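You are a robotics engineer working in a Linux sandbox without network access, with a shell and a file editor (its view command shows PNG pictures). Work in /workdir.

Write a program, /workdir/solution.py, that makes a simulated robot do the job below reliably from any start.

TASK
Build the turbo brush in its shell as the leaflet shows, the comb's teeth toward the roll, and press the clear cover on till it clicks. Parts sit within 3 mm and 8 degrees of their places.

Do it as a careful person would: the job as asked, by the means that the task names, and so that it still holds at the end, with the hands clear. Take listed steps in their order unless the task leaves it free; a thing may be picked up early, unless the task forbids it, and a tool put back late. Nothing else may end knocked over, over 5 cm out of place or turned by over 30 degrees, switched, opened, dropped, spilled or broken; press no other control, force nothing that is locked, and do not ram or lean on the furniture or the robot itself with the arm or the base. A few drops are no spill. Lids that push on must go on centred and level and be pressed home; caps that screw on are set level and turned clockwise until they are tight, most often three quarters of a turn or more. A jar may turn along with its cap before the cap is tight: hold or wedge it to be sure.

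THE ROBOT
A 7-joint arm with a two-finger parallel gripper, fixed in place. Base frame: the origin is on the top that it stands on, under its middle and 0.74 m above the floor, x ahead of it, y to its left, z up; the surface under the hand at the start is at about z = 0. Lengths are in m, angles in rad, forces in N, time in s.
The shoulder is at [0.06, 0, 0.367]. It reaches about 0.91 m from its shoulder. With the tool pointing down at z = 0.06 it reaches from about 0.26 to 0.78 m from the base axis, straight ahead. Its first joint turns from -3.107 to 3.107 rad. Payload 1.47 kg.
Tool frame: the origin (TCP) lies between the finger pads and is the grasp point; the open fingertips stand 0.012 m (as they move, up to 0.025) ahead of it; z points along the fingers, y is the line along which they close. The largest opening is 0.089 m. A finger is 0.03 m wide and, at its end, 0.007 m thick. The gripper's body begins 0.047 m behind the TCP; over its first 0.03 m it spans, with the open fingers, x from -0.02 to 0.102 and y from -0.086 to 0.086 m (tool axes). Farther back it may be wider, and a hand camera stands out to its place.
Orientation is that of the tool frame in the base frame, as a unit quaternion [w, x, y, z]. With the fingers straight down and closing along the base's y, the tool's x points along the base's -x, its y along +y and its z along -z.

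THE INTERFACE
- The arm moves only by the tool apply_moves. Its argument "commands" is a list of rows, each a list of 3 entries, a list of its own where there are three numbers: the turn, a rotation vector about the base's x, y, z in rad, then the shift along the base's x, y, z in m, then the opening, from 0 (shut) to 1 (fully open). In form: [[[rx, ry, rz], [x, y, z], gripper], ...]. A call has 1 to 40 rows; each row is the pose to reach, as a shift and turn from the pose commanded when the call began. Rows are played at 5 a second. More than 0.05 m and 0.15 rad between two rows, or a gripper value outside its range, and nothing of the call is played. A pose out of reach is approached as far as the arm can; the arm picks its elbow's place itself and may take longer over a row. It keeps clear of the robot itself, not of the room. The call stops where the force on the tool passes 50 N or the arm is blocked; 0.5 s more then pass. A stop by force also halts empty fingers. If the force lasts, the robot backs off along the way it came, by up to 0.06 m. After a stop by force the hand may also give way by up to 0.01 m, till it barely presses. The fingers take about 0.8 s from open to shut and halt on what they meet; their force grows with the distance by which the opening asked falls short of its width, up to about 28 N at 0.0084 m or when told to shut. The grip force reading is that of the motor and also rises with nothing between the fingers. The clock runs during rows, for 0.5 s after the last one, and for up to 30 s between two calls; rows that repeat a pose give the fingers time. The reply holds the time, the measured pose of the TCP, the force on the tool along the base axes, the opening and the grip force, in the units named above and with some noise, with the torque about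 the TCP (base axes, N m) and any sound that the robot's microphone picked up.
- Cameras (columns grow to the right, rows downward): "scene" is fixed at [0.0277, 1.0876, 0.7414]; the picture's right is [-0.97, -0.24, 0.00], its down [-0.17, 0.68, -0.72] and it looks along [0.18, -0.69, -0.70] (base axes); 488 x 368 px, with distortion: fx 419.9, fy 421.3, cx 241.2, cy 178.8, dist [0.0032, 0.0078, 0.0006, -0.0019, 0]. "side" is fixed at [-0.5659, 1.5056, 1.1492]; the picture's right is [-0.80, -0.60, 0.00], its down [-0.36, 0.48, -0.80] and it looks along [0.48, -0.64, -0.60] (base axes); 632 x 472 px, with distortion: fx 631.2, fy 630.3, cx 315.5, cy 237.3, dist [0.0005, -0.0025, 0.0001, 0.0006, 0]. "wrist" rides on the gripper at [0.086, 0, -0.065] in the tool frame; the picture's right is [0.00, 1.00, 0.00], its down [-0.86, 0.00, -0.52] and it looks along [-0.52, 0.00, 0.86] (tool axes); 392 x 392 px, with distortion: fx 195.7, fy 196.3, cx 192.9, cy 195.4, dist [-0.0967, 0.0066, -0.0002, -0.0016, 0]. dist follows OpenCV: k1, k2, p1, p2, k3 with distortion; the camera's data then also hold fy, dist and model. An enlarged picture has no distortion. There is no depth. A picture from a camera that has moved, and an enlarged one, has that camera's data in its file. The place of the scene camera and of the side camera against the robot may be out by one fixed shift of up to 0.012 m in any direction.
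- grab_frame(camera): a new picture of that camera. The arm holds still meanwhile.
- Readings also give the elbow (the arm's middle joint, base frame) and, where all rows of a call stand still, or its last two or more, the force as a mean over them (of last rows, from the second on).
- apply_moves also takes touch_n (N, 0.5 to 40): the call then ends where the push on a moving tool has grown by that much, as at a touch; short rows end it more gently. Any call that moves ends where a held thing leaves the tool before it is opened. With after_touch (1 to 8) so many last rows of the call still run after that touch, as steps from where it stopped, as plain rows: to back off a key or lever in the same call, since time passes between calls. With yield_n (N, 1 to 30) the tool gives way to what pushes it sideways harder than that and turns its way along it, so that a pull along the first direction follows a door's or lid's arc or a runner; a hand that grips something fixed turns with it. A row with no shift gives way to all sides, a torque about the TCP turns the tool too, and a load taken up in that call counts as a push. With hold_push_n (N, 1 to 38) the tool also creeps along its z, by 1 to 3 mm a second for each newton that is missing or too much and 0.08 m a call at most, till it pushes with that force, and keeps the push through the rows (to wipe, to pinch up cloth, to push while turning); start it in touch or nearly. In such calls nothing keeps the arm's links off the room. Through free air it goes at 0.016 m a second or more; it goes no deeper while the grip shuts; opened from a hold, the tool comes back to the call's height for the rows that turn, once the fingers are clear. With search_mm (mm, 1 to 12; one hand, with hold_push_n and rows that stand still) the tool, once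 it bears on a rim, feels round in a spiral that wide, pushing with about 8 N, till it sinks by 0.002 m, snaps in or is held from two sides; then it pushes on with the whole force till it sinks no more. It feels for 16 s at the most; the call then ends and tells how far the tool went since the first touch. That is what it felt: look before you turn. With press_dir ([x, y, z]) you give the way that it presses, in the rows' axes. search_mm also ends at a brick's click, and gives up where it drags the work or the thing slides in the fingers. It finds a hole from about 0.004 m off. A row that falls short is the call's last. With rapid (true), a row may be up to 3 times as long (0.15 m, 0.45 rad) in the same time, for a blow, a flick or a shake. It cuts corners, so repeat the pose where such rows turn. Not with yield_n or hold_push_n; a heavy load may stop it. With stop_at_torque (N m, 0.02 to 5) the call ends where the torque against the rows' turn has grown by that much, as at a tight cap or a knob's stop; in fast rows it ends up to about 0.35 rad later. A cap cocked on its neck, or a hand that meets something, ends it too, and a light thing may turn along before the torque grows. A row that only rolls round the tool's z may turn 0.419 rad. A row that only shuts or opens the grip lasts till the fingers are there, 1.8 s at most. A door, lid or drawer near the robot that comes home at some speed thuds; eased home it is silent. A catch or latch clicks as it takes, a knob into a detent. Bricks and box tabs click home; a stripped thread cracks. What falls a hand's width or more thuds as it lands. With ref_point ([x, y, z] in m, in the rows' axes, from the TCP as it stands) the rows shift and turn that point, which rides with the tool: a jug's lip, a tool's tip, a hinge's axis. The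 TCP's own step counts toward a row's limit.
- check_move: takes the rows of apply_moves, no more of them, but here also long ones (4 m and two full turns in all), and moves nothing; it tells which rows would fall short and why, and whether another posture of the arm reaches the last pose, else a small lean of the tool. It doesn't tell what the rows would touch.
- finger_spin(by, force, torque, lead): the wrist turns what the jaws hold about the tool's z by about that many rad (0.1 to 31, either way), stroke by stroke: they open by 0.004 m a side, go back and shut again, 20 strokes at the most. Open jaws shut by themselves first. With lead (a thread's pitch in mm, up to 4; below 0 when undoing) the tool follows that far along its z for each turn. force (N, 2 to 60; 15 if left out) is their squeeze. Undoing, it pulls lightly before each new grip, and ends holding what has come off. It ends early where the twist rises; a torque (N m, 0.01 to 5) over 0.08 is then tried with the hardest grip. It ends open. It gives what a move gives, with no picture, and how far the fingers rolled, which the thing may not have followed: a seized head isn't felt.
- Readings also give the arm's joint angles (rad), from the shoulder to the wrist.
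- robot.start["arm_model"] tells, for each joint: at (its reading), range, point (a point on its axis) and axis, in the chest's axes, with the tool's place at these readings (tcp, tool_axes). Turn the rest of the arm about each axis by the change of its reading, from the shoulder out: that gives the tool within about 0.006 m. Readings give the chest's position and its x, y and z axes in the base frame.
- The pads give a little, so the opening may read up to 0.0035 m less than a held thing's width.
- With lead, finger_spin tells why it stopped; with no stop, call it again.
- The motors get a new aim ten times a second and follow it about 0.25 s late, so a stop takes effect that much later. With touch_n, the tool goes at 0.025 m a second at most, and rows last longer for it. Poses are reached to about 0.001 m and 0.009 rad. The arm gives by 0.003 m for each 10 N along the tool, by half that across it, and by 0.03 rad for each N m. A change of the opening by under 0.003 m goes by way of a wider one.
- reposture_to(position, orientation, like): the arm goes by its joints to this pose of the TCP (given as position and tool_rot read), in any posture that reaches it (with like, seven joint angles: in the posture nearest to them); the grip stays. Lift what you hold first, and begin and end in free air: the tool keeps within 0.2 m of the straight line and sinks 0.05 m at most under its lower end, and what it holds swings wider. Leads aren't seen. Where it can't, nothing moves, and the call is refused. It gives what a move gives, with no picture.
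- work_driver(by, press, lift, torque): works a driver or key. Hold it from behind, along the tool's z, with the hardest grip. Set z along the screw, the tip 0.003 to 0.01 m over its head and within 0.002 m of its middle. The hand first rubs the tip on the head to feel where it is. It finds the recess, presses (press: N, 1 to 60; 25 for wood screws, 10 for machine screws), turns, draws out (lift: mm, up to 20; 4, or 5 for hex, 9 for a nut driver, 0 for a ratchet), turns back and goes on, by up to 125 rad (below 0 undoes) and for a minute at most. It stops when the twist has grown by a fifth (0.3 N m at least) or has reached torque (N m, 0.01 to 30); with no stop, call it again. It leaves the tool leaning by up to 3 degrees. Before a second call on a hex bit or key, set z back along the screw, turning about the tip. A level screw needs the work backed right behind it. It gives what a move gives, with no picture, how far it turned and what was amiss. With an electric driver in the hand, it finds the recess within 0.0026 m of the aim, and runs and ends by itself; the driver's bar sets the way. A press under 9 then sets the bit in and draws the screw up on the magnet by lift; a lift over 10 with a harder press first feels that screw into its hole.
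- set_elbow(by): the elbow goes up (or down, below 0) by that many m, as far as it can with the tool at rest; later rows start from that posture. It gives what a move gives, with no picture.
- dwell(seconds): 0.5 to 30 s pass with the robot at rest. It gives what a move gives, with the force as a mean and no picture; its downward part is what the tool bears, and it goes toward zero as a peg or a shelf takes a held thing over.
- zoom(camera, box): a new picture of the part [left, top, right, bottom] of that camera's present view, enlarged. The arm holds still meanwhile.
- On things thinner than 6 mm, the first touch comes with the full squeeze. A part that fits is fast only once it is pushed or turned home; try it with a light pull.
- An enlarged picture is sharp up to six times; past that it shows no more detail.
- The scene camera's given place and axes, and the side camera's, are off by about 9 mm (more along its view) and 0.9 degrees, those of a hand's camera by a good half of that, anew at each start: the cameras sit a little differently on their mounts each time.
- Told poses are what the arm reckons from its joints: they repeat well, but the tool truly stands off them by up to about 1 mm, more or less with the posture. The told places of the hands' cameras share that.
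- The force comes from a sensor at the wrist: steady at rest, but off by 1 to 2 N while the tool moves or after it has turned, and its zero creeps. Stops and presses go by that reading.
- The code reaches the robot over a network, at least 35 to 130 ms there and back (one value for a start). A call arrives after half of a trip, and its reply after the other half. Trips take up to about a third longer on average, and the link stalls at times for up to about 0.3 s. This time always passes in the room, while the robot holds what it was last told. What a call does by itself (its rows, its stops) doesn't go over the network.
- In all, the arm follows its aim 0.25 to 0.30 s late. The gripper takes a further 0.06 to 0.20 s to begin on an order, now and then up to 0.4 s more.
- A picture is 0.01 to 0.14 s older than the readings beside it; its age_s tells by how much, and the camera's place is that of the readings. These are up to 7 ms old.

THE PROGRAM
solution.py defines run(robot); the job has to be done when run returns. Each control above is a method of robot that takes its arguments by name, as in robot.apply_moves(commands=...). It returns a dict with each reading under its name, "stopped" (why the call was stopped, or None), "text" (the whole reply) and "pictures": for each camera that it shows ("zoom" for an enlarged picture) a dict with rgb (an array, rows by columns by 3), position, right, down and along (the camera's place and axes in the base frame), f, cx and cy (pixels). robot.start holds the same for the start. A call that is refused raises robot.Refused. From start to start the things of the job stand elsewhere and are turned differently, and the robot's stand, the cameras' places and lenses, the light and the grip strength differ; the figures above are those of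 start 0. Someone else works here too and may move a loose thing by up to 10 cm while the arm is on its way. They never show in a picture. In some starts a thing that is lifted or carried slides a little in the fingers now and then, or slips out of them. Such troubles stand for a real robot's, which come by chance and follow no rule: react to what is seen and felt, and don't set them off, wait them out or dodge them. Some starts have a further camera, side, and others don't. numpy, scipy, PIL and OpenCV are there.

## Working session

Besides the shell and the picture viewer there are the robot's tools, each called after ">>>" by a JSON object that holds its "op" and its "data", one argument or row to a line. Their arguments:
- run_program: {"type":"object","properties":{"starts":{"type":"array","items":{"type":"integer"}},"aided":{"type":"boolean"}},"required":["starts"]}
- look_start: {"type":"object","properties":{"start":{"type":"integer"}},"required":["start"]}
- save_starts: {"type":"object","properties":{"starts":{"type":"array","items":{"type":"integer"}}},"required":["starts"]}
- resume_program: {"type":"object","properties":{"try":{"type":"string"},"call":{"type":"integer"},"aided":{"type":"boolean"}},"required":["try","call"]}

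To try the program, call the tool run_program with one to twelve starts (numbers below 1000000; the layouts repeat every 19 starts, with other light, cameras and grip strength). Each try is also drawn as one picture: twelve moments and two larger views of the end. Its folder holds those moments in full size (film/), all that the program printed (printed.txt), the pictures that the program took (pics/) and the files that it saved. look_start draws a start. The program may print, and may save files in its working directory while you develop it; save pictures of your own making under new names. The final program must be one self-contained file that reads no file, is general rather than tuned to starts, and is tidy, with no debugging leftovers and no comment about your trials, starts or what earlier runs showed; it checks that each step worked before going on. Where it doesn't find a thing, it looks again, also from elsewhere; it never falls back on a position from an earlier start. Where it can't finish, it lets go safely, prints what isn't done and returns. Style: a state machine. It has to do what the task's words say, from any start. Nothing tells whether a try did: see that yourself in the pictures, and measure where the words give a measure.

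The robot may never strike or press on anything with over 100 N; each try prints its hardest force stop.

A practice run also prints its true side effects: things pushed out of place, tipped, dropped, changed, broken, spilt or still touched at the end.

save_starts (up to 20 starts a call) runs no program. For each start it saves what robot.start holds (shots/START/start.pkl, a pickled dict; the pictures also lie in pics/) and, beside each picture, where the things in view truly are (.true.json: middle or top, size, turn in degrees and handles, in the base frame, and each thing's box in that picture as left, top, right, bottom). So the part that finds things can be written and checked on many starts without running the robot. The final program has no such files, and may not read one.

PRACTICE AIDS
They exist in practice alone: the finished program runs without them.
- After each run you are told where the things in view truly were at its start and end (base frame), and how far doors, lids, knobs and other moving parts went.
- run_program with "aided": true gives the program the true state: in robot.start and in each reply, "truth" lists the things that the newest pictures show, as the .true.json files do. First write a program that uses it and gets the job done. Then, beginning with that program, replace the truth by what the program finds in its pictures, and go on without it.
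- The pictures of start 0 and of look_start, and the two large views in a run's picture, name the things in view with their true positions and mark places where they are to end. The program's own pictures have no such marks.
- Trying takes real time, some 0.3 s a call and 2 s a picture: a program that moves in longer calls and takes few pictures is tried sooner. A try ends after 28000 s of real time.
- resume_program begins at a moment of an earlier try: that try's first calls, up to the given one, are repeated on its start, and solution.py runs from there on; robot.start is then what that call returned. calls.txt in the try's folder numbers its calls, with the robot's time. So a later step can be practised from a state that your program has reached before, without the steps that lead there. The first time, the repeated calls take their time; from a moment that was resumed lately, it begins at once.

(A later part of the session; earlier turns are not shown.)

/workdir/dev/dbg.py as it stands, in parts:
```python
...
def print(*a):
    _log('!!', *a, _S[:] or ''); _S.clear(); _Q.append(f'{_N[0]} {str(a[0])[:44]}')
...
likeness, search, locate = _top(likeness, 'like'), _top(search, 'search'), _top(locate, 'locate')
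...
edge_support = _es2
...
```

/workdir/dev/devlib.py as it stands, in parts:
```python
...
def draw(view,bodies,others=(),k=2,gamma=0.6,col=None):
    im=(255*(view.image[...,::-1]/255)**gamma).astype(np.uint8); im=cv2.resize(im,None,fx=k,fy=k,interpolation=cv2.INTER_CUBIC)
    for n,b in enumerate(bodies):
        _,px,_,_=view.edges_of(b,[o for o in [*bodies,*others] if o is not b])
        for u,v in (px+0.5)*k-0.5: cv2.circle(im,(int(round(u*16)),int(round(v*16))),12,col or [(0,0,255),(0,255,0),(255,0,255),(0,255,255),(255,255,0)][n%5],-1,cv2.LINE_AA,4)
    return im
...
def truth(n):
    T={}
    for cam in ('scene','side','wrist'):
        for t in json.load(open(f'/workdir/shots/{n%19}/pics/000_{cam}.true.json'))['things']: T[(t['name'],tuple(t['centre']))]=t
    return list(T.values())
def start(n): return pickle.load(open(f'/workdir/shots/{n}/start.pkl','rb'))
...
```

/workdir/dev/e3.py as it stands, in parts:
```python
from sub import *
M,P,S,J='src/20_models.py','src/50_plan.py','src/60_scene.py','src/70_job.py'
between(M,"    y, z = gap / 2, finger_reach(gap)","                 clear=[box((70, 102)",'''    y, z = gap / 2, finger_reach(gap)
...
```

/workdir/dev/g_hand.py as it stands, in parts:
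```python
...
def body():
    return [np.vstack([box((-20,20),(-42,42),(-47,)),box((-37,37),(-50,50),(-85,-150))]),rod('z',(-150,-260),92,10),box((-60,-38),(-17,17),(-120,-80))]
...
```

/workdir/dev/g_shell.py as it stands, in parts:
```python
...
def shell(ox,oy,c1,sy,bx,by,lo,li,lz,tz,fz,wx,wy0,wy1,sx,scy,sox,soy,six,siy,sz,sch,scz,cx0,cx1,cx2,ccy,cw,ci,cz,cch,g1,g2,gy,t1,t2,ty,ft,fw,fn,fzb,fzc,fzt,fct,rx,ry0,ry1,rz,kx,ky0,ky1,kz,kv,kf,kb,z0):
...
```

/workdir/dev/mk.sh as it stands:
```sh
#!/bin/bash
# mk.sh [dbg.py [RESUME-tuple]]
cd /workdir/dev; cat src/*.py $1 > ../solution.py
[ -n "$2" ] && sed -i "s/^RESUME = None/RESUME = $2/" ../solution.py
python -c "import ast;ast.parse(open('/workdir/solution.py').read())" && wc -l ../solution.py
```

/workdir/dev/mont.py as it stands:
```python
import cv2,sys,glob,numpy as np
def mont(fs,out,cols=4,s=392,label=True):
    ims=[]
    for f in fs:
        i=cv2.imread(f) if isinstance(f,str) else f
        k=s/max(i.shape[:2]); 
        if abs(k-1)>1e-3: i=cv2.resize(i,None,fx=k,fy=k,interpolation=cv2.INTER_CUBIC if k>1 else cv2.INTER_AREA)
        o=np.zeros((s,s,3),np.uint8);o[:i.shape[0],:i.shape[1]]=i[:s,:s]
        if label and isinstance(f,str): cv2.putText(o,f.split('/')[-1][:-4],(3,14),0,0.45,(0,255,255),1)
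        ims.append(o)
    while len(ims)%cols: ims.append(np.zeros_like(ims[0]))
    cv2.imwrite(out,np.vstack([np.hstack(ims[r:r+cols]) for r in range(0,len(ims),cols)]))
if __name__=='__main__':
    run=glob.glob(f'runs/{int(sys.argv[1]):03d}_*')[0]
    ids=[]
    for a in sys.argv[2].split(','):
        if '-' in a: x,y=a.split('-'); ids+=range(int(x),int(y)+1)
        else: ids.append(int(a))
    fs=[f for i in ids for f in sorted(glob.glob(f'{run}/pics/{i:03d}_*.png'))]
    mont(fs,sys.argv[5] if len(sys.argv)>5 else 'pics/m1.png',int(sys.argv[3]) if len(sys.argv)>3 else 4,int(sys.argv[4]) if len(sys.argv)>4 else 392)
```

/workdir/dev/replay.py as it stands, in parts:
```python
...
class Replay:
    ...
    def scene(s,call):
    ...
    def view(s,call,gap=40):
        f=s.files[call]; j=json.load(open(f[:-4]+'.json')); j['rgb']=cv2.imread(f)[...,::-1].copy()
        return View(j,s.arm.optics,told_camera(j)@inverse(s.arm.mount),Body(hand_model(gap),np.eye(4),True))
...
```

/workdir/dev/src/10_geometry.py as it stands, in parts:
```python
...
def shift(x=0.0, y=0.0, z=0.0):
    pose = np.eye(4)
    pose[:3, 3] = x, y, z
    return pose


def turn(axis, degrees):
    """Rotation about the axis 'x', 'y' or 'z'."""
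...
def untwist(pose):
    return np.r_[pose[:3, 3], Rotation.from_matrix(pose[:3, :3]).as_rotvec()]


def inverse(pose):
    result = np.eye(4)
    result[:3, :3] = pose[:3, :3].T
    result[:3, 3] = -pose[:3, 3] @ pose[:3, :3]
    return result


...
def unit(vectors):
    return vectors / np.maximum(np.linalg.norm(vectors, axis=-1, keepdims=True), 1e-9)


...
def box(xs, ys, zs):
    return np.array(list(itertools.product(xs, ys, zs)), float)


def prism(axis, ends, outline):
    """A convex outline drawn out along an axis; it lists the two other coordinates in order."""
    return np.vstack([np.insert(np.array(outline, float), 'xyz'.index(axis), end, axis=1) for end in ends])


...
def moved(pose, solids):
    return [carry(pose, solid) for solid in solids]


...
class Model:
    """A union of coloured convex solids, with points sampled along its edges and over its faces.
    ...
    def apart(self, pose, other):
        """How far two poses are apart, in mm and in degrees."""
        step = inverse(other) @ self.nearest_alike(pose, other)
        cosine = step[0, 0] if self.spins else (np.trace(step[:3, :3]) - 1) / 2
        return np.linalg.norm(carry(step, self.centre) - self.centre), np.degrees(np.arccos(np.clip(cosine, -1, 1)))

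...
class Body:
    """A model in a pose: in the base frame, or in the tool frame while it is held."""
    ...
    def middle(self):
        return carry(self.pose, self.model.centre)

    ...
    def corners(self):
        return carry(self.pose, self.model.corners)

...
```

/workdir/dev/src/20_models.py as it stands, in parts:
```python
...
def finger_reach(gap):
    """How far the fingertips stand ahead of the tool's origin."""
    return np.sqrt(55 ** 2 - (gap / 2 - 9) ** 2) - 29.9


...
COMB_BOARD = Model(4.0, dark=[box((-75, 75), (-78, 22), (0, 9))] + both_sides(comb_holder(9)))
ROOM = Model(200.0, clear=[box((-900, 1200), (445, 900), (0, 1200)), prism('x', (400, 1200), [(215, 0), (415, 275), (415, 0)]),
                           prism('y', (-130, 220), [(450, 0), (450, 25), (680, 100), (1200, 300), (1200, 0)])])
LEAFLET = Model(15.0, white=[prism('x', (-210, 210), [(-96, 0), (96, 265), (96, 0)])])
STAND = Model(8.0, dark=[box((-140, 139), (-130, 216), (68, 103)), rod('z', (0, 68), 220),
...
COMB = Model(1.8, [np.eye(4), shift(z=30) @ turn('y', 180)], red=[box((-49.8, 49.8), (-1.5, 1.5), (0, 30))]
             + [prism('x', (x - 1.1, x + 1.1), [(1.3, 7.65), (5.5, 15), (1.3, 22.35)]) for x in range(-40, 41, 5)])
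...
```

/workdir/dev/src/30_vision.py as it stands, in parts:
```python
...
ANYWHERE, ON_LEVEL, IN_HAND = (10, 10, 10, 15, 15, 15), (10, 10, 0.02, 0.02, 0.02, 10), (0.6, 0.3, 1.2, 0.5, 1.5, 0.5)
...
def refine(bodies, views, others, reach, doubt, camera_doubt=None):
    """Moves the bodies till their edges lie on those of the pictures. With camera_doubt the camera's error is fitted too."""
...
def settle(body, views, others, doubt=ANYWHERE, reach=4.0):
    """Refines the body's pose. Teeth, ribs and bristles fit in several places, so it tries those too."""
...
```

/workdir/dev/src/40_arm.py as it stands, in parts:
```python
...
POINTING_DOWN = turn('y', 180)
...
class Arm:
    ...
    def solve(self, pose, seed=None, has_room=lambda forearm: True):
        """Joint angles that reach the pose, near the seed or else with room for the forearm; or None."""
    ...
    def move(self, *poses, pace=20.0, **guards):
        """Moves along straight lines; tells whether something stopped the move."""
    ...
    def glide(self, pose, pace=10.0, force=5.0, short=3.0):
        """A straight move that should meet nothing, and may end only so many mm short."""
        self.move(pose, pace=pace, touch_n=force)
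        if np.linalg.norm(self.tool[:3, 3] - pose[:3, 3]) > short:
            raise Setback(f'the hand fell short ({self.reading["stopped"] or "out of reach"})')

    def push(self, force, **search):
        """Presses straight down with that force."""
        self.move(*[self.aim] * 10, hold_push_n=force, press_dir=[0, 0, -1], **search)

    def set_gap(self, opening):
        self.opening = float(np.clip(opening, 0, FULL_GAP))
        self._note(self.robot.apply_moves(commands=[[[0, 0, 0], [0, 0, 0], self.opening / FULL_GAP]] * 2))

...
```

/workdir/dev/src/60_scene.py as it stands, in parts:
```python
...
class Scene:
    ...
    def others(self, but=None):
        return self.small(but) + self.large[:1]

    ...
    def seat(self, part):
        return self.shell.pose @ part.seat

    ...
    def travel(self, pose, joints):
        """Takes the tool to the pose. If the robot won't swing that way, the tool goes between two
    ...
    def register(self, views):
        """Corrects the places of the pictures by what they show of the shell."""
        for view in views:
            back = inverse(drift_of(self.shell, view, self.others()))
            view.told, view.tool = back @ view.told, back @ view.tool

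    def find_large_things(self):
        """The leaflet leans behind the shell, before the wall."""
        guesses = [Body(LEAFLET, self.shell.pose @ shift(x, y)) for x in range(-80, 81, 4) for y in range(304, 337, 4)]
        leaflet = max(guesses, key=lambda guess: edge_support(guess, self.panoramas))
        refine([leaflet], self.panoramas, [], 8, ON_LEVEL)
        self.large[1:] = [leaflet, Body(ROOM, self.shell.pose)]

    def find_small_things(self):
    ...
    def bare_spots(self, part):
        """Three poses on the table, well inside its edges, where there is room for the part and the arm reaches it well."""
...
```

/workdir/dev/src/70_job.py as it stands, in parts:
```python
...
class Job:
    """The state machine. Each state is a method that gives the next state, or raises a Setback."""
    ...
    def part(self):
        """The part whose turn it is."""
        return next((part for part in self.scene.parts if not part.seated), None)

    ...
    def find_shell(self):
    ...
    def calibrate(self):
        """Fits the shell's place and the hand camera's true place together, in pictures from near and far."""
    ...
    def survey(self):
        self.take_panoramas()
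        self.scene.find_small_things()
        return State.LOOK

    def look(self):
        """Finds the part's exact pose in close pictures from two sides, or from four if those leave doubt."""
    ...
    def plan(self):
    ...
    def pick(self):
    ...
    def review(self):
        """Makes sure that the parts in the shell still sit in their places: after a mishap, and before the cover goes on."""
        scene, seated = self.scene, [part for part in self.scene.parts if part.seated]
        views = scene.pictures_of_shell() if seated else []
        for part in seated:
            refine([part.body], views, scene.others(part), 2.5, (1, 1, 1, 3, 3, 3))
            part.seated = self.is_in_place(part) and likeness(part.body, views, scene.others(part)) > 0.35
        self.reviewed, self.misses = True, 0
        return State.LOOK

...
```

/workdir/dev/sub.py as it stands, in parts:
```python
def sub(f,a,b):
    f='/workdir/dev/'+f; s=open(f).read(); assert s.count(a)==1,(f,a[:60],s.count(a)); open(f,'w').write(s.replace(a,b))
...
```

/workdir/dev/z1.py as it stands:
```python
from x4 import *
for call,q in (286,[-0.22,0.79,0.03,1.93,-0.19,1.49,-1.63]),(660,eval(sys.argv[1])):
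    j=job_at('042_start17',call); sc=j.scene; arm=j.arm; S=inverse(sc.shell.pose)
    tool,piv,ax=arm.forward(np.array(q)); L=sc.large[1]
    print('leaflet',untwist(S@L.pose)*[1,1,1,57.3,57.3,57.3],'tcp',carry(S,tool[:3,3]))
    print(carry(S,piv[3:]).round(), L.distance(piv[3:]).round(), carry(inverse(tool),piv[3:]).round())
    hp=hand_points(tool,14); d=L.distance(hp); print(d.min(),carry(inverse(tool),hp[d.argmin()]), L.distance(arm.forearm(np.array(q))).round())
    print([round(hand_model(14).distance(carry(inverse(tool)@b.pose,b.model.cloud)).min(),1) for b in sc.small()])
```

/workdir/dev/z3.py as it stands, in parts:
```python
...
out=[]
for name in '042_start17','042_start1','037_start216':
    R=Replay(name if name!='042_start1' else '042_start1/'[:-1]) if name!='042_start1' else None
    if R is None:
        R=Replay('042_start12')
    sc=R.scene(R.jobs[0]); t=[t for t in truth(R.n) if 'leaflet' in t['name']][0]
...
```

View /workdir/pics/m1.png

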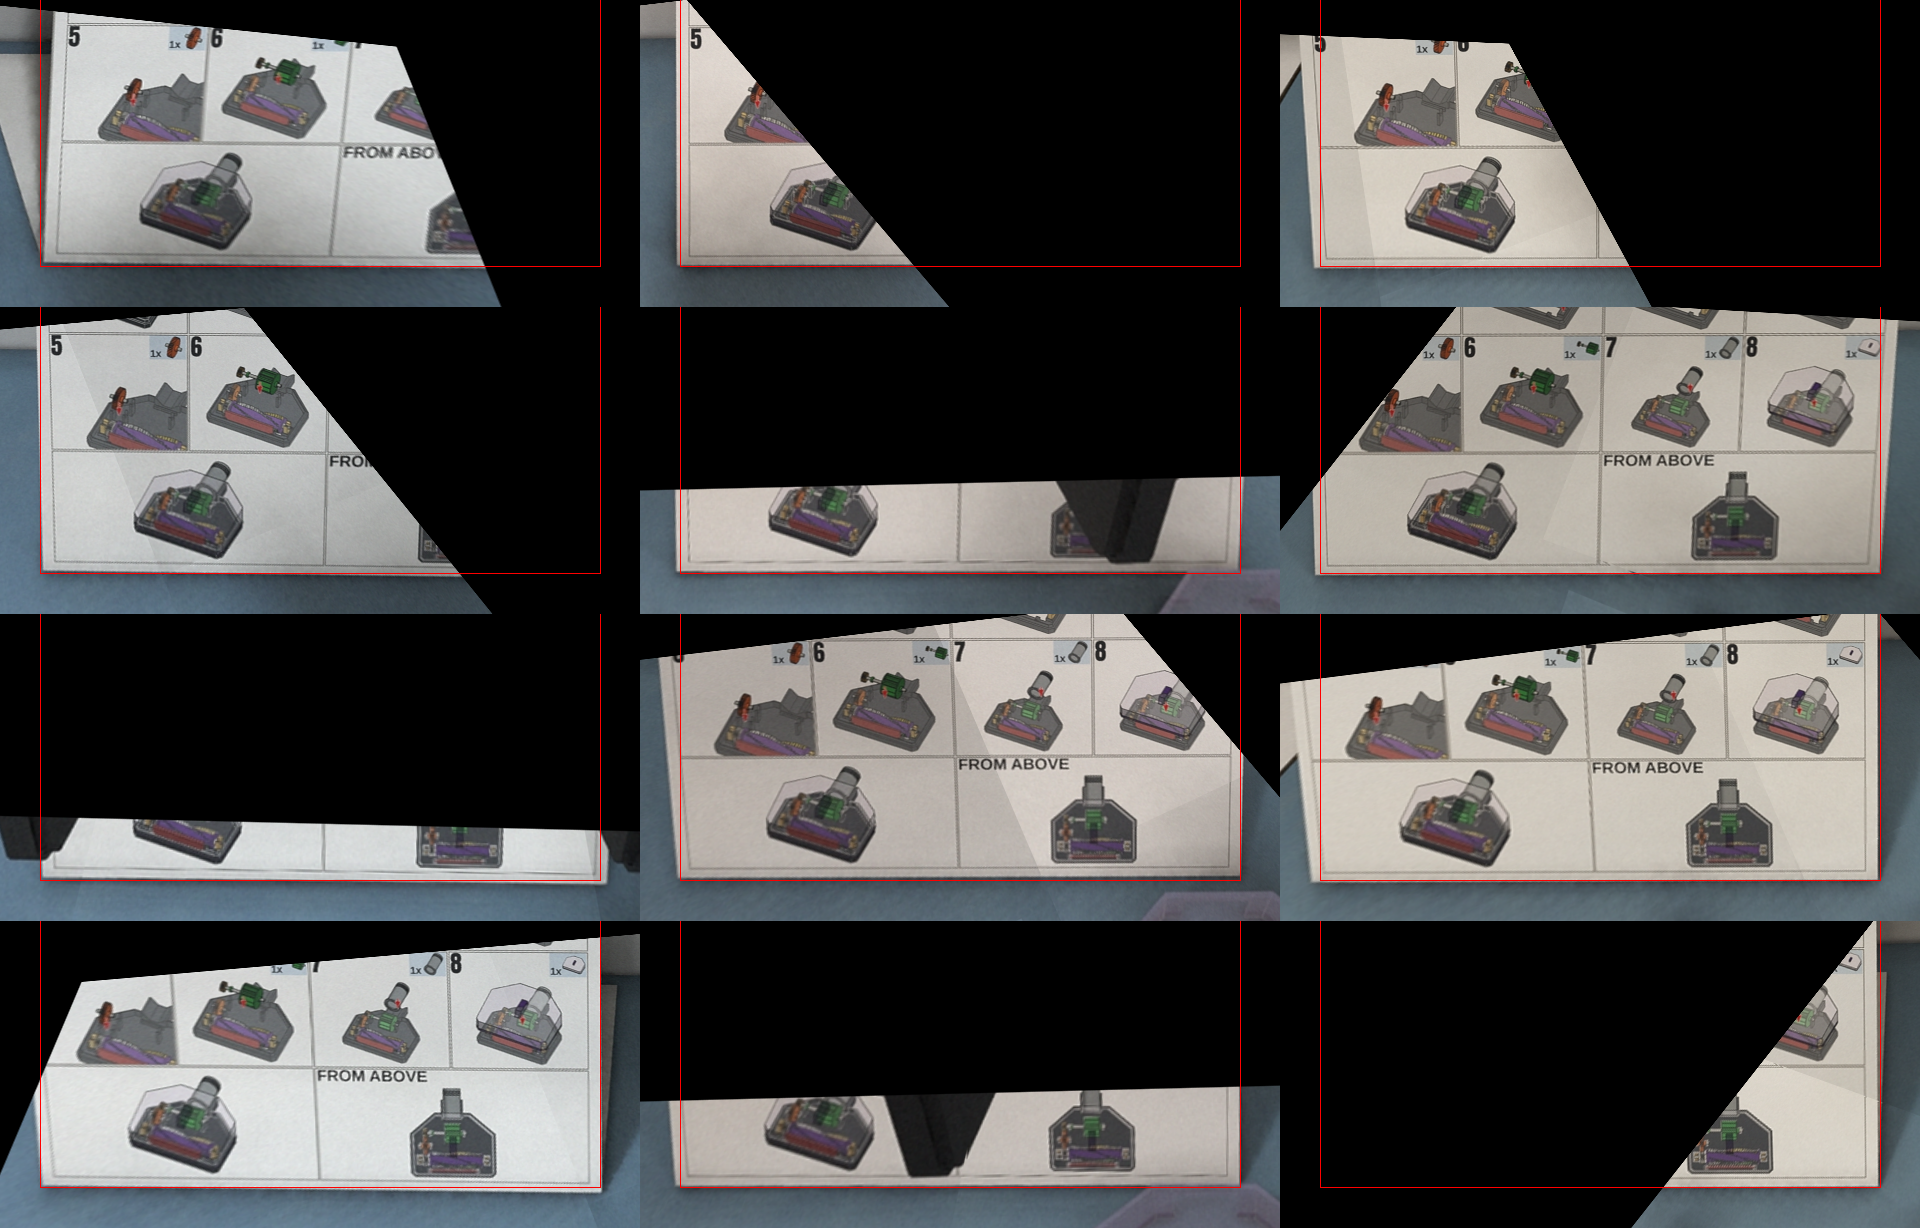

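```bash
cd /workdir/dev; export OMP_NUM_THREADS=1 OPENBLAS_NUM_THREADS=1; cat > z4.py <<'E'
from replay import *
S=[]
for name in '042_start17','042_start12','037_start216','042_start15','037_start212','037_start219':
    R=Replay(name); sc=R.scene(R.jobs[0]); t=[t for t in truth(R.n) if 'leaflet' in t['name']][0]
    S.append((sc,shift(*1e3*np.array(t['centre'][:2]))@turn('z',t['yaw'])))
def model(tilt,z0,m):
    F=shift(0,-96,z0)@turn('x',tilt)
    return Model(15.,white=moved(F,[box((-210,210),(0,297),(-2,0))]),mark=moved(F,[box((-210+m,210-m),(m,297-m),(-1,0.1))]))
for tilt in 58,60,62,64,66:
  for z0,m in (2,7),(2,6),(4,7),(2,8):
    M=model(tilt,z0,m); r=[]
    for sc,P in S:
        b=Body(M,P); refine([b],sc.panoramas,[],3,ON_LEVEL); r.append([edge_support(b,sc.panoramas),*(inverse(P)@b.pose)[:2,3]])
    print(tilt,z0,m,np.mean(r,0),np.std(r,0))
E
python z4.py
```

```text
58 2 7 [ 0.61 -1.22  0.85] [0.03 1.4  0.8 ]
58 2 6 [ 0.61 -1.28  0.95] [0.03 1.35 0.79]
58 4 7 [ 0.62 -1.   -0.07] [0.05 1.46 0.74]
58 2 8 [ 0.64 -1.56  0.94] [0.04 1.57 0.82]
60 2 7 [ 0.64 -0.81  0.77] [0.02 1.66 0.83]
60 2 6 [ 0.64 -0.52  1.02] [0.03 1.88 0.82]
60 4 7 [ 0.69 -0.42 -0.13] [0.05 1.6  0.81]
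60 2 8 [ 0.68 -1.01  0.95] [0.04 1.65 0.79]
62 2 7 [ 0.66 -0.38  0.8 ] [0.02 1.55 0.82]
62 2 6 [ 0.62 -0.22  1.09] [0.02 1.42 0.82]
62 4 7 [ 0.66 -0.37 -0.01] [0.05 1.66 0.78]
62 2 8 [ 0.69 -0.53  1.  ] [0.04 1.72 0.77]
64 2 7 [ 0.63 -0.45  0.84] [0.02 1.66 0.82]
64 2 6 [ 0.59 -0.53  1.17] [0.02 1.9  0.82]
64 4 7 [ 0.64 -0.41  0.04] [0.05 1.76 0.79]
64 2 8 [ 0.63 -0.45  0.94] [0.04 1.89 0.81]
66 2 7 [ 0.62 -0.33  0.87] [0.02 1.74 0.8 ]
66 2 6 [ 0.57 -0.48  1.26] [0.02 1.92 0.81]
66 4 7 [ 0.63 -0.42  0.11] [0.04 1.89 0.79]
66 2 8 [ 0.6  -0.31  0.83] [0.03 2.02 0.84]
```

```bash
cd /workdir/dev; export OMP_NUM_THREADS=1 OPENBLAS_NUM_THREADS=1; cp -r src src_bak7; cat sub.py; cat t_plan.py cmp.py | head -70; python - <<'E'
from sub import *
sub('src/20_models.py',"""LEAFLET = Model(15.0, white=[prism('x', (-210, 210), [(-96, 0), (96, 265), (96, 0)])])""",
"""LEAFLET = Model(15.0, white=[prism('x', (-210, 210), [(-96, 0), (-96, 3.5), (43.4, 265.7), (96, 0)])],
                mark=moved(shift(0, -96, 3.5) @ turn('x', 62), [box((-202, 202), (8, 289), (-1, 0.1))]))""")
sub('src/20_models.py',"[(215, 0), (415, 275), (415, 0)]","[(215, 0), (355, 270), (415, 0)]")
sub('src/60_scene.py',"""        guesses = [Body(LEAFLET, self.shell.pose @ shift(x, y)) for x in range(-80, 81, 4) for y in range(304, 337, 4)]
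        leaflet = max(guesses, key=lambda guess: edge_support(guess, self.panoramas))
        refine([leaflet], self.panoramas, [], 8, ON_LEVEL)
        self.large[1:] = [leaflet, Body(ROOM, self.shell.pose)]
""","""        guesses = [Body(LEAFLET, self.shell.pose @ shift(x, y)) for x in range(-80, 81, 5) for y in range(304, 337, 4)]
        guesses = sorted(guesses, key=lambda guess: edge_support(guess, self.panoramas))[-20:]
        for guess in guesses:
            refine([guess], self.panoramas, [], 8, ON_LEVEL)
        self.large[1:] = [max(guesses, key=lambda guess: edge_support(guess, self.panoramas)), Body(ROOM, self.shell.pose)]
""")
E
cat > z2.py <<'E'
from replay import *
for d in sorted(glob.glob('/workdir/runs/042_*'))+sorted(glob.glob('/workdir/runs/037_*'))+sorted(glob.glob('/workdir/runs/034_*')):
    n=int(d.split('start')[1]); t=[t for t in truth(n) if 'leaflet' in t['name']]
    if not t or n==1: continue
    R=Replay(d.split('/')[-1]); sc=R.scene(R.jobs[0]); t0=time.time(); sc.find_large_things(); t=t[0]
    print(n,(untwist(inverse(shift(*1e3*np.array(t['centre'][:2]))@turn('z',t['yaw']))@sc.large[1].pose)*[1,1,1,57,57,57])[[0,1,5]].round(1),round(time.time()-t0,1),end='; ')
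E
python z2.py
```

```text
def sub(f,a,b):
    f='/workdir/dev/'+f; s=open(f).read(); assert s.count(a)==1,(f,a[:60],s.count(a)); open(f,'w').write(s.replace(a,b))
def between(f,a,z,b):
    """replace from the start of a up to (not including) z"""
    f='/workdir/dev/'+f; s=open(f).read(); assert s.count(a)==1,(f,a,s.count(a)); i=s.index(a); j=s.index(z,i) if z else len(s); open(f,'w').write(s[:i]+b+s[j:])
from devlib import *
KEY={'first bearing block':'block1','second bearing block':'block2','comb':'comb','brush roll':'roll','gear':'gear','turbine':'turbine','hose neck':'neck','cover':'cover'}
def desc(site,g):
    s=site.stance(g); return f'lean {np.degrees(np.arccos(-s.tool[2,2])):.0f} c{s.cost:.1f} op{(s.opening-g.width)/2:.1f}'
def mkjob(n):
    W=world(n); j=Job(FakeRobot(n)); j.arm.mount=MOUNT; sc=j.scene; S=W['shell'].pose
    sc.shell=Body(SHELL_ON_BOARD,S); sc.large=[W['stand'],W['leaflet'],Body(ROOM,S)]; sc.boards=[W['comb board'],W['axle board']]
    for p in sc.parts: p.body=W[KEY[p.name]]
    sc.panoramas=survey(n)[0]; sc.find_clutter()
    return j
def plan_out(j,legs=4):
    sc=j.scene; part=j.part; line=''; ok=False
    for leg in range(legs):
        t0=time.time(); m=next(filter(None,j.moves()),None)
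        if not m: line+=f' | NONE {time.time()-t0:.0f}s'; break
        j.move=m; seat=j.to_seat; s=m.pick
        line+=f' | w{m.grip.width:.0f}{"R"*m.grip.rough} g{m.grip.cost:.1f} [lean {np.degrees(np.arccos(-s.tool[2,2])):.0f} c{s.cost:.1f} op{(s.opening-m.grip.width)/2:.1f}] -> {"seat" if seat else "STOP"+str(carry(inverse(sc.shell.pose),m.site.pose[:3,3]).round())} [{desc(m.site,m.grip.shut)}] {time.time()-t0:.0f}s'
        part.body=Body(part.model,m.site.pose)
        if seat: ok=True; break
    part.body=Body(part.model,sc.seat(part)); part.seated=True
    return ok,line
if __name__=='__main__':
  for n in map(int,sys.argv[1:]):
    j=mkjob(n); out=f'== {n}\n'
    while j.part:
        k=KEY[j.part.name]; r=np.hypot(*(j.part.body.middle[:2]-(60,0))); ok,line=plan_out(j)
        out+=f'  {k:8s} r{r:.0f}'+line+'\n'
    print(out,end='',flush=True)
import re,sys
def load(t):
    d={}
    for x in 'ab':
        for l in open(f'/tmp/p_{t}_{x}.txt'):
            if l.startswith('=='): n=int(l.split()[1])
            else: d[n,l.split()[0]]=l.strip()
    return d
o,n=load('ref'),load('new'); cost=lambda l:sum(map(float,re.findall(r'[ \[][gc](\d+\.\d)',l)))
for k in n:
    if abs(cost(o[k])-cost(n[k]))>0.6 or 'NONE' in n[k] or o[k].count('STOP')!=n[k].count('STOP'): print(k[0],o[k][:150],'\n  ',n[k][:150])
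print(len(n),max(int(x) for l in n.values() for x in re.findall(r'(\d+)s',l)),sum(int(x) for l in n.values() for x in re.findall(r'(\d+)s',l))/19)
12 [-2.8  2.8  0.2] 1.4; 15 [0.3 1.1 0.2] 1.5; 17 [ 2.6 -0.2 -0.8] 1.5; 7 [-1.4  0.9  0. ] 1.5; 210 [ 0.2  0.6 -0.1] 1.6; 211 [-2.1  0.  -0.3] 1.4; 212 [-1.6  1.1 -0. ] 1.6; 214 [-1.8  1.   0.2] 1.6; 216 [-2.3  0.4  0.2] 1.5; 217 [0.4 0.8 0.1] 1.7; 219 [0.7 0.8 0.5] 1.6; 200 [0.9 0.3 0.4] 1.7; 202 [ 0.6  0.8 -0.1] 1.6; 204 [-0.   0.1  0.3] 1.6; 205 [0.1 2.  0.3] 1.6; 206 [ 2.   1.2 -0.4] 2.1; 207 [ 0.4  1.  -0.5] 1.6; 208 [0.7 0.2 0.1] 1.5; 209 [-0.9  1.7  0. ] 1.6; 
```

```bash
cd /workdir/dev; export OMP_NUM_THREADS=1 OPENBLAS_NUM_THREADS=1; ls -la /tmp/p_*; grep -n "leaflet" devlib.py | cut -c1-220; (python t_plan.py 0 1 2 3 4 5 6 7 8 9 > /tmp/p_new_a.txt & python t_plan.py 10 11 12 13 14 15 16 17 18 > /tmp/p_new_b.txt; wait); python cmp.py
```

```text
-rw-r--r-- 1 agent agent 6664 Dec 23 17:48 /tmp/p_new_a.txt
-rw-r--r-- 1 agent agent 6038 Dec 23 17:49 /tmp/p_new_b.txt
-rw-r--r-- 1 agent agent 6669 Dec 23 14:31 /tmp/p_old_a.txt
-rw-r--r-- 1 agent agent 6038 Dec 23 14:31 /tmp/p_old_b.txt
-rw-r--r-- 1 agent agent 6669 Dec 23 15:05 /tmp/p_ref_a.txt
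-rw-r--r-- 1 agent agent 6038 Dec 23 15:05 /tmp/p_ref_b.txt
92:MODELS={'shell':SHELL,'board':SHELL_BOARD,'stand':STAND,'comb':COMB,'block1':BLOCK,'block2':BLOCK,'roll':ROLL,'turbine':TURBINE,'gear':GEAR,'neck':NECK,'cover':COVER,'comb board':COMB_BOARD,'axle board':AXLE_BOARD,'le
1 gear     r801 | w38 g2.7 [lean 41 c1.7 op2.0] -> seat [lean 22 c1.7 op3.5] 16s 
   gear     r801 | w38 g2.7 [lean 41 c2.5 op2.0] -> seat [lean 22 c1.7 op3.5] 14s
152 61 49.1578947368421
```

```bash
cd /workdir/dev; export OMP_NUM_THREADS=1 OPENBLAS_NUM_THREADS=1; sed -i 's/L=sc.large\[1\]/L=Body(LEAFLET,shift(583+15*(call>600),-167)@turn("z",-89))/' z1.py; python z1.py "[-0.18,0.75,0.01,1.95,-0.14,1.48,-1.62]" | grep -v "^ \[\|^\[\[\|np.float"
python - <<'E'
from sub import *
sub('src/70_job.py',"""            refine([part.body], views, scene.others(part), 2.5, (1, 1, 1, 3, 3, 3))
            part.seated""","""            refine([part.body], views, scene.others(part), 2.5, (1, 1, 1, 3, 3, 3))
            if likeness(part.body, views, scene.others(part)) < 0.55:
                settle(part.body, views, scene.others(part), (1, 1, 1, 5, 5, 5), 2.5)
            part.seated""")
E
```

```text
leaflet [ 59.8  325.52   0.16   0.05   0.16   1.22] tcp [-12.38  69.14  70.75]
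-29.14941367778949 [   0.     49.23 -290.  ] [414. 351. 288. 225. 162.  99.]
leaflet [ 59.74 340.52   0.17   0.05   0.16   1.22] tcp [-26.5   75.09  79.29]
-10.789747549555244 [  -0.     49.23 -290.  ] [436. 372. 309. 245. 182. 118.]
```

```bash
cd /workdir/dev; export OMP_NUM_THREADS=1 OPENBLAS_NUM_THREADS=1; cat > z5.py <<'E'
from replay import *
R=Replay('042_start15'); sc=R.scene(759); ks=[k for k in R.files if 757<k<=770]; print(ks)
views=[R.view(k,25) for k in ks]; sc.register(views); part=sc.parts[2]; part.body=Body(COMB,sc.seat(part))
refine([part.body], views, sc.others(part), 2.5, (1, 1, 1, 3, 3, 3)); print(likeness(part.body,views,sc.others(part)),untwist(inverse(sc.seat(part))@part.body.pose)*[1,1,1,57,57,57])
settle(part.body, views, sc.others(part), (1, 1, 1, 5, 5, 5), 2.5); print(likeness(part.body,views,sc.others(part)),untwist(inverse(sc.seat(part))@part.body.pose)*[1,1,1,57,57,57],COMB.apart(part.body.pose,sc.seat(part)))
cv2.imwrite('/workdir/pics/m1.png',np.hstack([cv2.resize(draw(v,[part.body],sc.others(part)),(660,660)) for v in views]))
E
python z5.py
```

```text
[760, 763, 767]
0.443845780694433 [-0.36  2.25 -0.35  5.51  0.32 -0.15]
0.645550238631329 [-0.24 -0.3   0.06 -5.07  0.09 -0.14] (np.float64(1.062050182824627), np.float64(5.099650208995045))
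```

View /workdir/pics/m1.png

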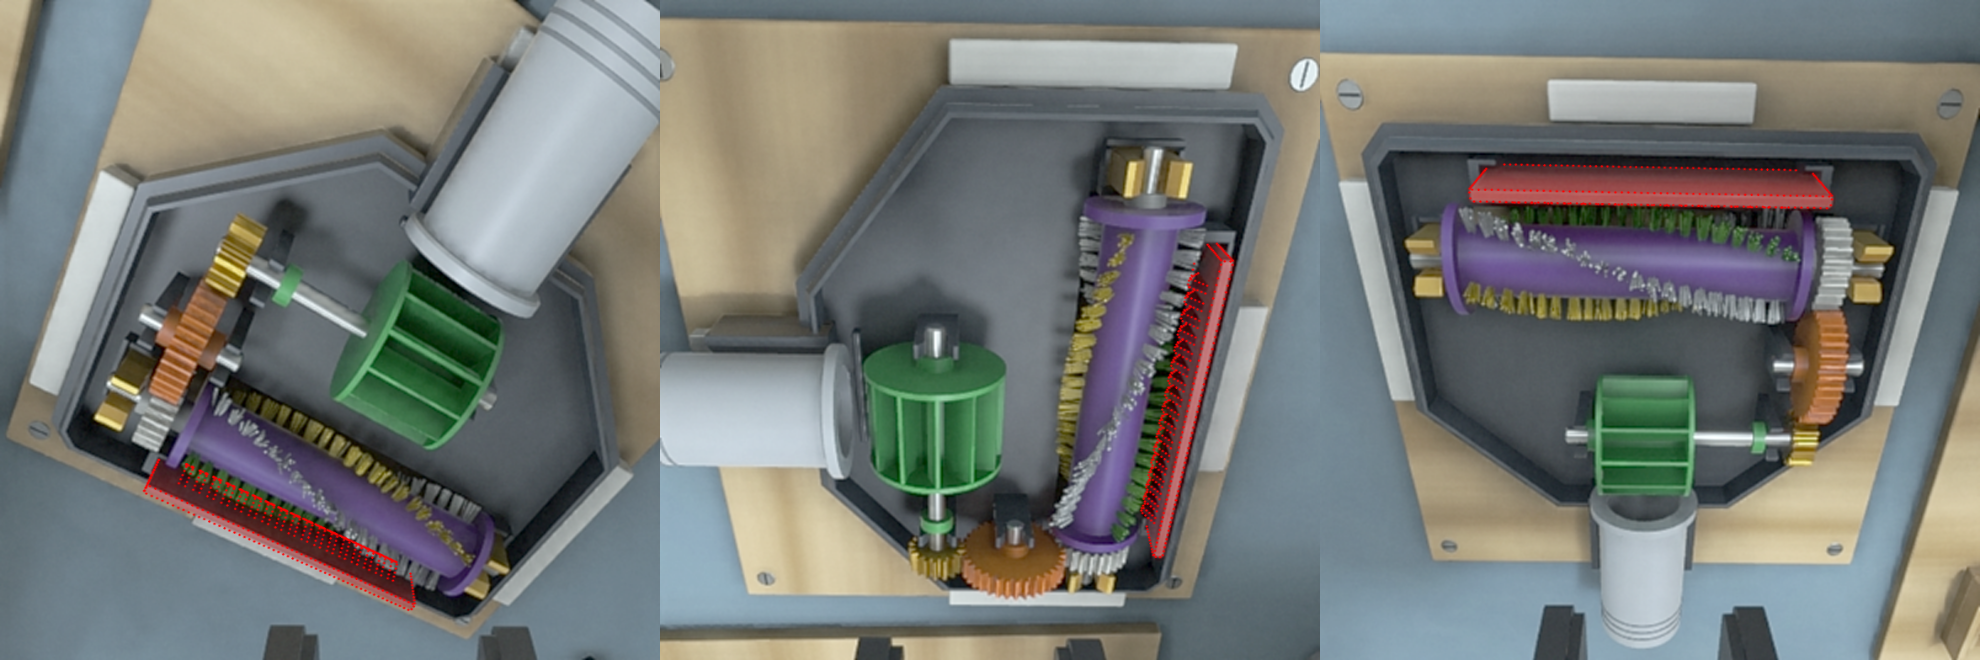

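```bash
cd /workdir/dev; cat > exp_drag.py <<'E'

def run(robot):
    j = Job(robot); arm, sc = j.arm, j.scene
    j.find_shell(); j.calibrate()
    for p in sc.parts[:2]: p.seated = True
    j.look(); j.plan(); j.pick(); part = j.part
    spot = next(sc.bare_spots(part)); held = part.body.pose
    for yaw in (0, 90, 180, 270):
        pose = spot @ shift(z=130) @ turn('z', yaw) @ POINTING_DOWN; q = arm.solve(pose)
        if q is not None: break
    sc.travel(pose, q); side = SIDE[int(robot.start['position'][0] * 1e4) % 2]
    low = shift(z=-60) @ pose @ turn('x', side * 35)
    arm.move(low); arm.move(shift(z=-60) @ low, pace=3, touch_n=2); arm.move(shift(z=3) @ arm.aim); lies = arm.tool @ held
    arm.set_gap(40); arm.move(shift(z=100) @ arm.aim); part.body = None; j.survey(); j.look()
    for name, gap, lean, force in VARIANTS:
        b = part.body; d = unit((spot[:3, 3] - b.middle) * (1, 1, 0) + 1e-3) if np.linalg.norm((spot[:3, 3] - b.middle)[:2]) > 12 else unit(b.pose[:3, 2] * (1, 1, 0))
        top = shift(*b.middle[:2], b.corners[:, 2].max()) @ turn('z', np.degrees(np.arctan2(d[1], d[0])) + 90)
        for flip in (0, 180):
            tool = top @ turn('x', lean) @ turn('z', flip) @ POINTING_DOWN
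            tool = tool @ shift(0, (gap / 2) * (1 if (tool[2, 1] < 0) else -1), -finger_reach(gap)) @ shift(0, -2 * (gap / 2) * (1 if (tool[2, 1] < 0) else -1), 0); tool = shift(z=8) @ tool
            q = arm.solve(shift(z=90) @ tool)
            if q is not None and arm.solve(tool, q) is not None: break
        try:
            arm.set_gap(gap); sc.travel(shift(z=90) @ tool, q); arm.glide(tool)
            arm.move(shift(z=-20) @ tool, pace=1.5, touch_n=3); z0 = arm.tool[2, 3] - tool[2, 3] + 8
            if force:
                arm.push(force); z1 = arm.tool[2, 3] - tool[2, 3] + 8
                arm.move(shift(*25 * d) @ arm.aim, pace=1.5, hold_push_n=force, press_dir=[0, 0, -1])
            else:
                arm.move(shift(z=-2.5) @ arm.aim); z1 = arm.tool[2, 3] - tool[2, 3] + 8
                arm.move(shift(*25 * d) @ arm.aim, pace=1.5, touch_n=15)
            F = arm.reading['force']; z2 = arm.tool[2, 3] - tool[2, 3] + 8
            arm.move(shift(z=90) @ arm.aim, pace=10); before = b.middle; up = b.pose[2, 1]
            part.body = Body(COMB, shift(*12 * d) @ b.pose)
            try: j.look()
            except Setback: j.survey(); j.look()
            print(name, gap, lean, force, f'teeth up {up:.1f} dir {d @ b.pose[:3, 0]:.1f} z {z0:.1f} {z1:.1f} {z2:.1f} F {np.round(F, 1)} moved {(part.body.middle - before) @ d:.1f}')
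        except Setback as s:
            print(name, s); break
SIDE = (1, -1)
VARIANTS = [('a', 0, 0, 0), ('b', 0, 0, 3), ('c', 0, 0, 10), ('d', 0, 30, 5), ('e', 0, -30, 5), ('f', 40, 25, 5), ('g', 40, -25, 5)]
E
./mk.sh exp_drag.py
```

```text
1920 ../solution.py
```

>>> {"op": "run_program", "data": {
  "starts": [4,9,1],
  "aided": true
}}

```text
start 4: the program ran to its end; ended at 409 s after 215 calls; force stops 0; side effects: none; picture: runs/043_start4/film.png
truly, at the start (base frame, m): red comb middle [0.303, -0.26, 0.024], turned -180.0 degrees; bearing block middle [0.169, -0.127, 0.013], turned 135.0 degrees; bearing block middle [0.287, -0.115, 0.013], turned 105.0 degrees; small brush roll middle [0.703, -0.115, 0.034], turned -177.0 degrees; green turbine middle [0.709, -0.195, 0.034], turned -177.0 degrees; orange gear middle [0.757, -0.282, 0.034], turned -177.0 degrees; hose neck middle [0.567, -0.435, 0.019], turned -108.0 degrees; clear turbo brush cover middle [0.234, -0.385, 0.029], turned 177.0 degrees; turbo brush shell middle [0.495, -0.258, 0.026], turned 180.0 degrees; comb board middle [0.303, -0.23, 0.011], turned -180.0 degrees; axle board middle [0.708, -0.209, 0.019], turned -177.0 degrees
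truly, at the end (base frame, m): red comb middle [0.502, -0.047, 0.003], turned -96.0 degrees; bearing block middle [0.169, -0.127, 0.013], turned 135.0 degrees; bearing block middle [0.287, -0.115, 0.013], turned 105.0 degrees; small brush roll middle [0.703, -0.115, 0.034], turned -177.0 degrees; green turbine middle [0.709, -0.195, 0.034], turned -177.0 degrees; orange gear middle [0.757, -0.282, 0.034], turned -177.0 degrees; hose neck middle [0.567, -0.435, 0.019], turned -108.0 degrees; clear turbo brush cover middle [0.234, -0.385, 0.029], turned 177.0 degrees; turbo brush shell middle [0.495, -0.258, 0.026], turned 180.0 degrees; axle board middle [0.708, -0.209, 0.019], turned -177.0 degrees; comb board middle [0.303, -0.23, 0.011], turned -180.0 degrees
a 0 0 0 teeth up 1.0 dir 0.0 z -1.7 -1.9 -4.4 F [ 0.2  0.  -0.1] moved 7.9
b 0 0 3 teeth up 1.0 dir 0.0 z -1.5 -1.7 -5.1 F [ 1.6 -0.1  2.3] moved 7.5
c 0 0 10 teeth up 1.0 dir 0.0 z -1.2 -1.9 -1.7 F [ 6.5 -0.8  9.2] moved 20.1
d 0 30 5 teeth up 1.0 dir -0.0 z -1.1 -1.6 -5.5 F [-4.3  0.7  5.6] moved 0.6
e 0 -30 5 teeth up 1.0 dir -0.0 z -1.3 -1.6 -2.7 F [-3.   0.2  5.1] moved 10.4
f 40 25 5 teeth up 1.0 dir -0.0 z -1.3 -4.0 -15.2 F [-1.8  0.3  2.4] moved 0.6
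g 40 -25 5 teeth up 1.0 dir 0.0 z -1.2 -3.5 -2.7 F [-0.3  0.3  3.1] moved 11.4

start 9: the program ran to its end; ended at 392 s after 221 calls; force stops 0; side effects: none; picture: runs/043_start9/film.png
truly, at the start (base frame, m): red comb middle [0.716, 0.236, 0.024], turned 5.0 degrees; bearing block middle [0.376, 0.292, 0.013], turned 2.0 degrees; bearing block middle [0.421, 0.377, 0.013], turned 24.0 degrees; small brush roll middle [0.255, 0.145, 0.034], turned -3.0 degrees; green turbine middle [0.258, 0.225, 0.034], turned -3.0 degrees; orange gear middle [0.219, 0.317, 0.034], turned -3.0 degrees; hose neck middle [0.244, 0.431, 0.019], turned 50.0 degrees; clear turbo brush cover middle [0.801, 0.384, 0.029], turned -92.0 degrees; turbo brush shell middle [0.505, 0.208, 0.026], turned 0.0 degrees; axle board middle [0.26, 0.239, 0.019], turned -3.0 degrees
truly, at the end (base frame, m): red comb middle [0.601, -0.003, 0.003], turned -89.0 degrees; bearing block middle [0.376, 0.292, 0.013], turned 2.0 degrees; bearing block middle [0.421, 0.377, 0.013], turned 24.0 degrees; small brush roll middle [0.255, 0.145, 0.034], turned -3.0 degrees; green turbine middle [0.258, 0.225, 0.034], turned -3.0 degrees; orange gear middle [0.219, 0.317, 0.034], turned -3.0 degrees; hose neck middle [0.244, 0.431, 0.019], turned 50.0 degrees; clear turbo brush cover middle [0.801, 0.384, 0.029], turned -92.0 degrees; turbo brush shell middle [0.505, 0.208, 0.026], turned 0.0 degrees; comb board middle [0.719, 0.206, 0.011], turned 4.0 degrees; axle board middle [0.26, 0.239, 0.019], turned -3.0 degrees
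a 0 0 0 teeth up -1.0 dir -0.0 z -4.3 -4.4 -6.5 F [0.3 0.1 0.1] moved 1.2
b 0 0 3 teeth up -1.0 dir 0.0 z -4.6 -4.7 -10.9 F [-0.9 -0.3  2.5] moved -0.7
c 0 0 10 teeth up -1.0 dir -0.0 z -4.5 -4.7 -8.6 F [ 2.4 -0.2  8.3] moved 0.4
d 0 30 5 teeth up -1.0 dir -0.0 z -3.1 -3.6 -9.1 F [3.5 0.1 4.3] moved 1.0
e 0 -30 5 teeth up -1.0 dir 0.0 z -3.1 -3.6 -6.9 F [ 0.6 -0.2  3.8] moved 0.8
f 40 25 5 teeth up -1.0 dir 0.0 z -3.3 -4.6 -18.1 F [0.6 0.  2.8] moved -1.9
g 40 -25 5 teeth up -1.0 dir -0.0 z -3.5 -5.7 -4.4 F [ 0.9 -0.2  3.3] moved 13.6

start 1: the program ran to its end; ended at 456 s after 268 calls; force stops 0; side effects: none; picture: runs/043_start1/film.png
truly, at the start (base frame, m): red comb middle [0.358, -0.052, 0.024], turned -142.0 degrees; bearing block middle [0.297, -0.09, 0.022], turned -148.0 degrees; bearing block middle [0.505, 0.026, 0.004], turned 10.0 degrees; small brush roll middle [0.67, 0.322, 0.034], turned -133.0 degrees; green turbine middle [0.729, 0.269, 0.034], turned -133.0 degrees; orange gear middle [0.825, 0.239, 0.034], turned -133.0 degrees; hose neck middle [0.585, 0.423, 0.019], turned 46.0 degrees; clear turbo brush cover middle [0.465, -0.201, 0.029], turned 131.0 degrees; comb board middle [0.34, -0.028, 0.011], turned -142.0 degrees; turbo brush shell middle [0.532, 0.167, 0.026], turned -135.0 degrees; turbo brush leaflet middle [0.764, -0.064, 0.133], turned -135.0 degrees; white cone deck middle [0.298, -0.242, 0.01], turned -135.0 degrees; orange dust skirt middle [0.157, -0.185, 0.014], turned -135.0 degrees
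truly, at the end (base frame, m): red comb middle [0.462, 0.385, 0.003], turned 133.0 degrees; bearing block middle [0.297, -0.09, 0.022], turned -148.0 degrees; bearing block middle [0.505, 0.026, 0.004], turned 10.0 degrees; small brush roll middle [0.67, 0.322, 0.034], turned -133.0 degrees; green turbine middle [0.729, 0.269, 0.034], turned -133.0 degrees; orange gear middle [0.825, 0.239, 0.034], turned -133.0 degrees; hose neck middle [0.585, 0.423, 0.019], turned 46.0 degrees; clear turbo brush cover middle [0.465, -0.201, 0.029], turned 131.0 degrees; turbo brush shell middle [0.532, 0.167, 0.026], turned -135.0 degrees; axle board middle [0.739, 0.258, 0.019], turned -133.0 degrees
a 0 0 0 teeth up 1.0 dir 0.0 z -0.9 -1.1 -3.0 F [ 1.1 -0.4  1.8] moved 16.4
b 0 0 3 teeth up 1.0 dir -0.0 z -0.6 -1.0 -5.3 F [ 0.  -0.1  0.1] moved 3.6
c 0 0 10 teeth up 1.0 dir -0.0 z -1.0 -1.4 -1.8 F [-4.7 -4.1  9.6] moved 19.7
d 0 30 5 teeth up 1.0 dir -0.3 z 1.2 0.5 -5.2 F [-0.2  1.7  6. ] moved 3.3
e 0 -30 5 teeth up 1.0 dir 0.0 z -0.5 -0.9 -1.9 F [0.7 1.3 5.7] moved 11.1
f 40 25 5 teeth up 1.0 dir 0.0 z -0.7 -2.3 -13.6 F [0.9 1.4 3.7] moved 5.2
g 40 -25 5 teeth up 1.0 dir 0.0 z -5.0 -7.6 -4.9 F [2.9 2.3 4.7] moved -81.0
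```

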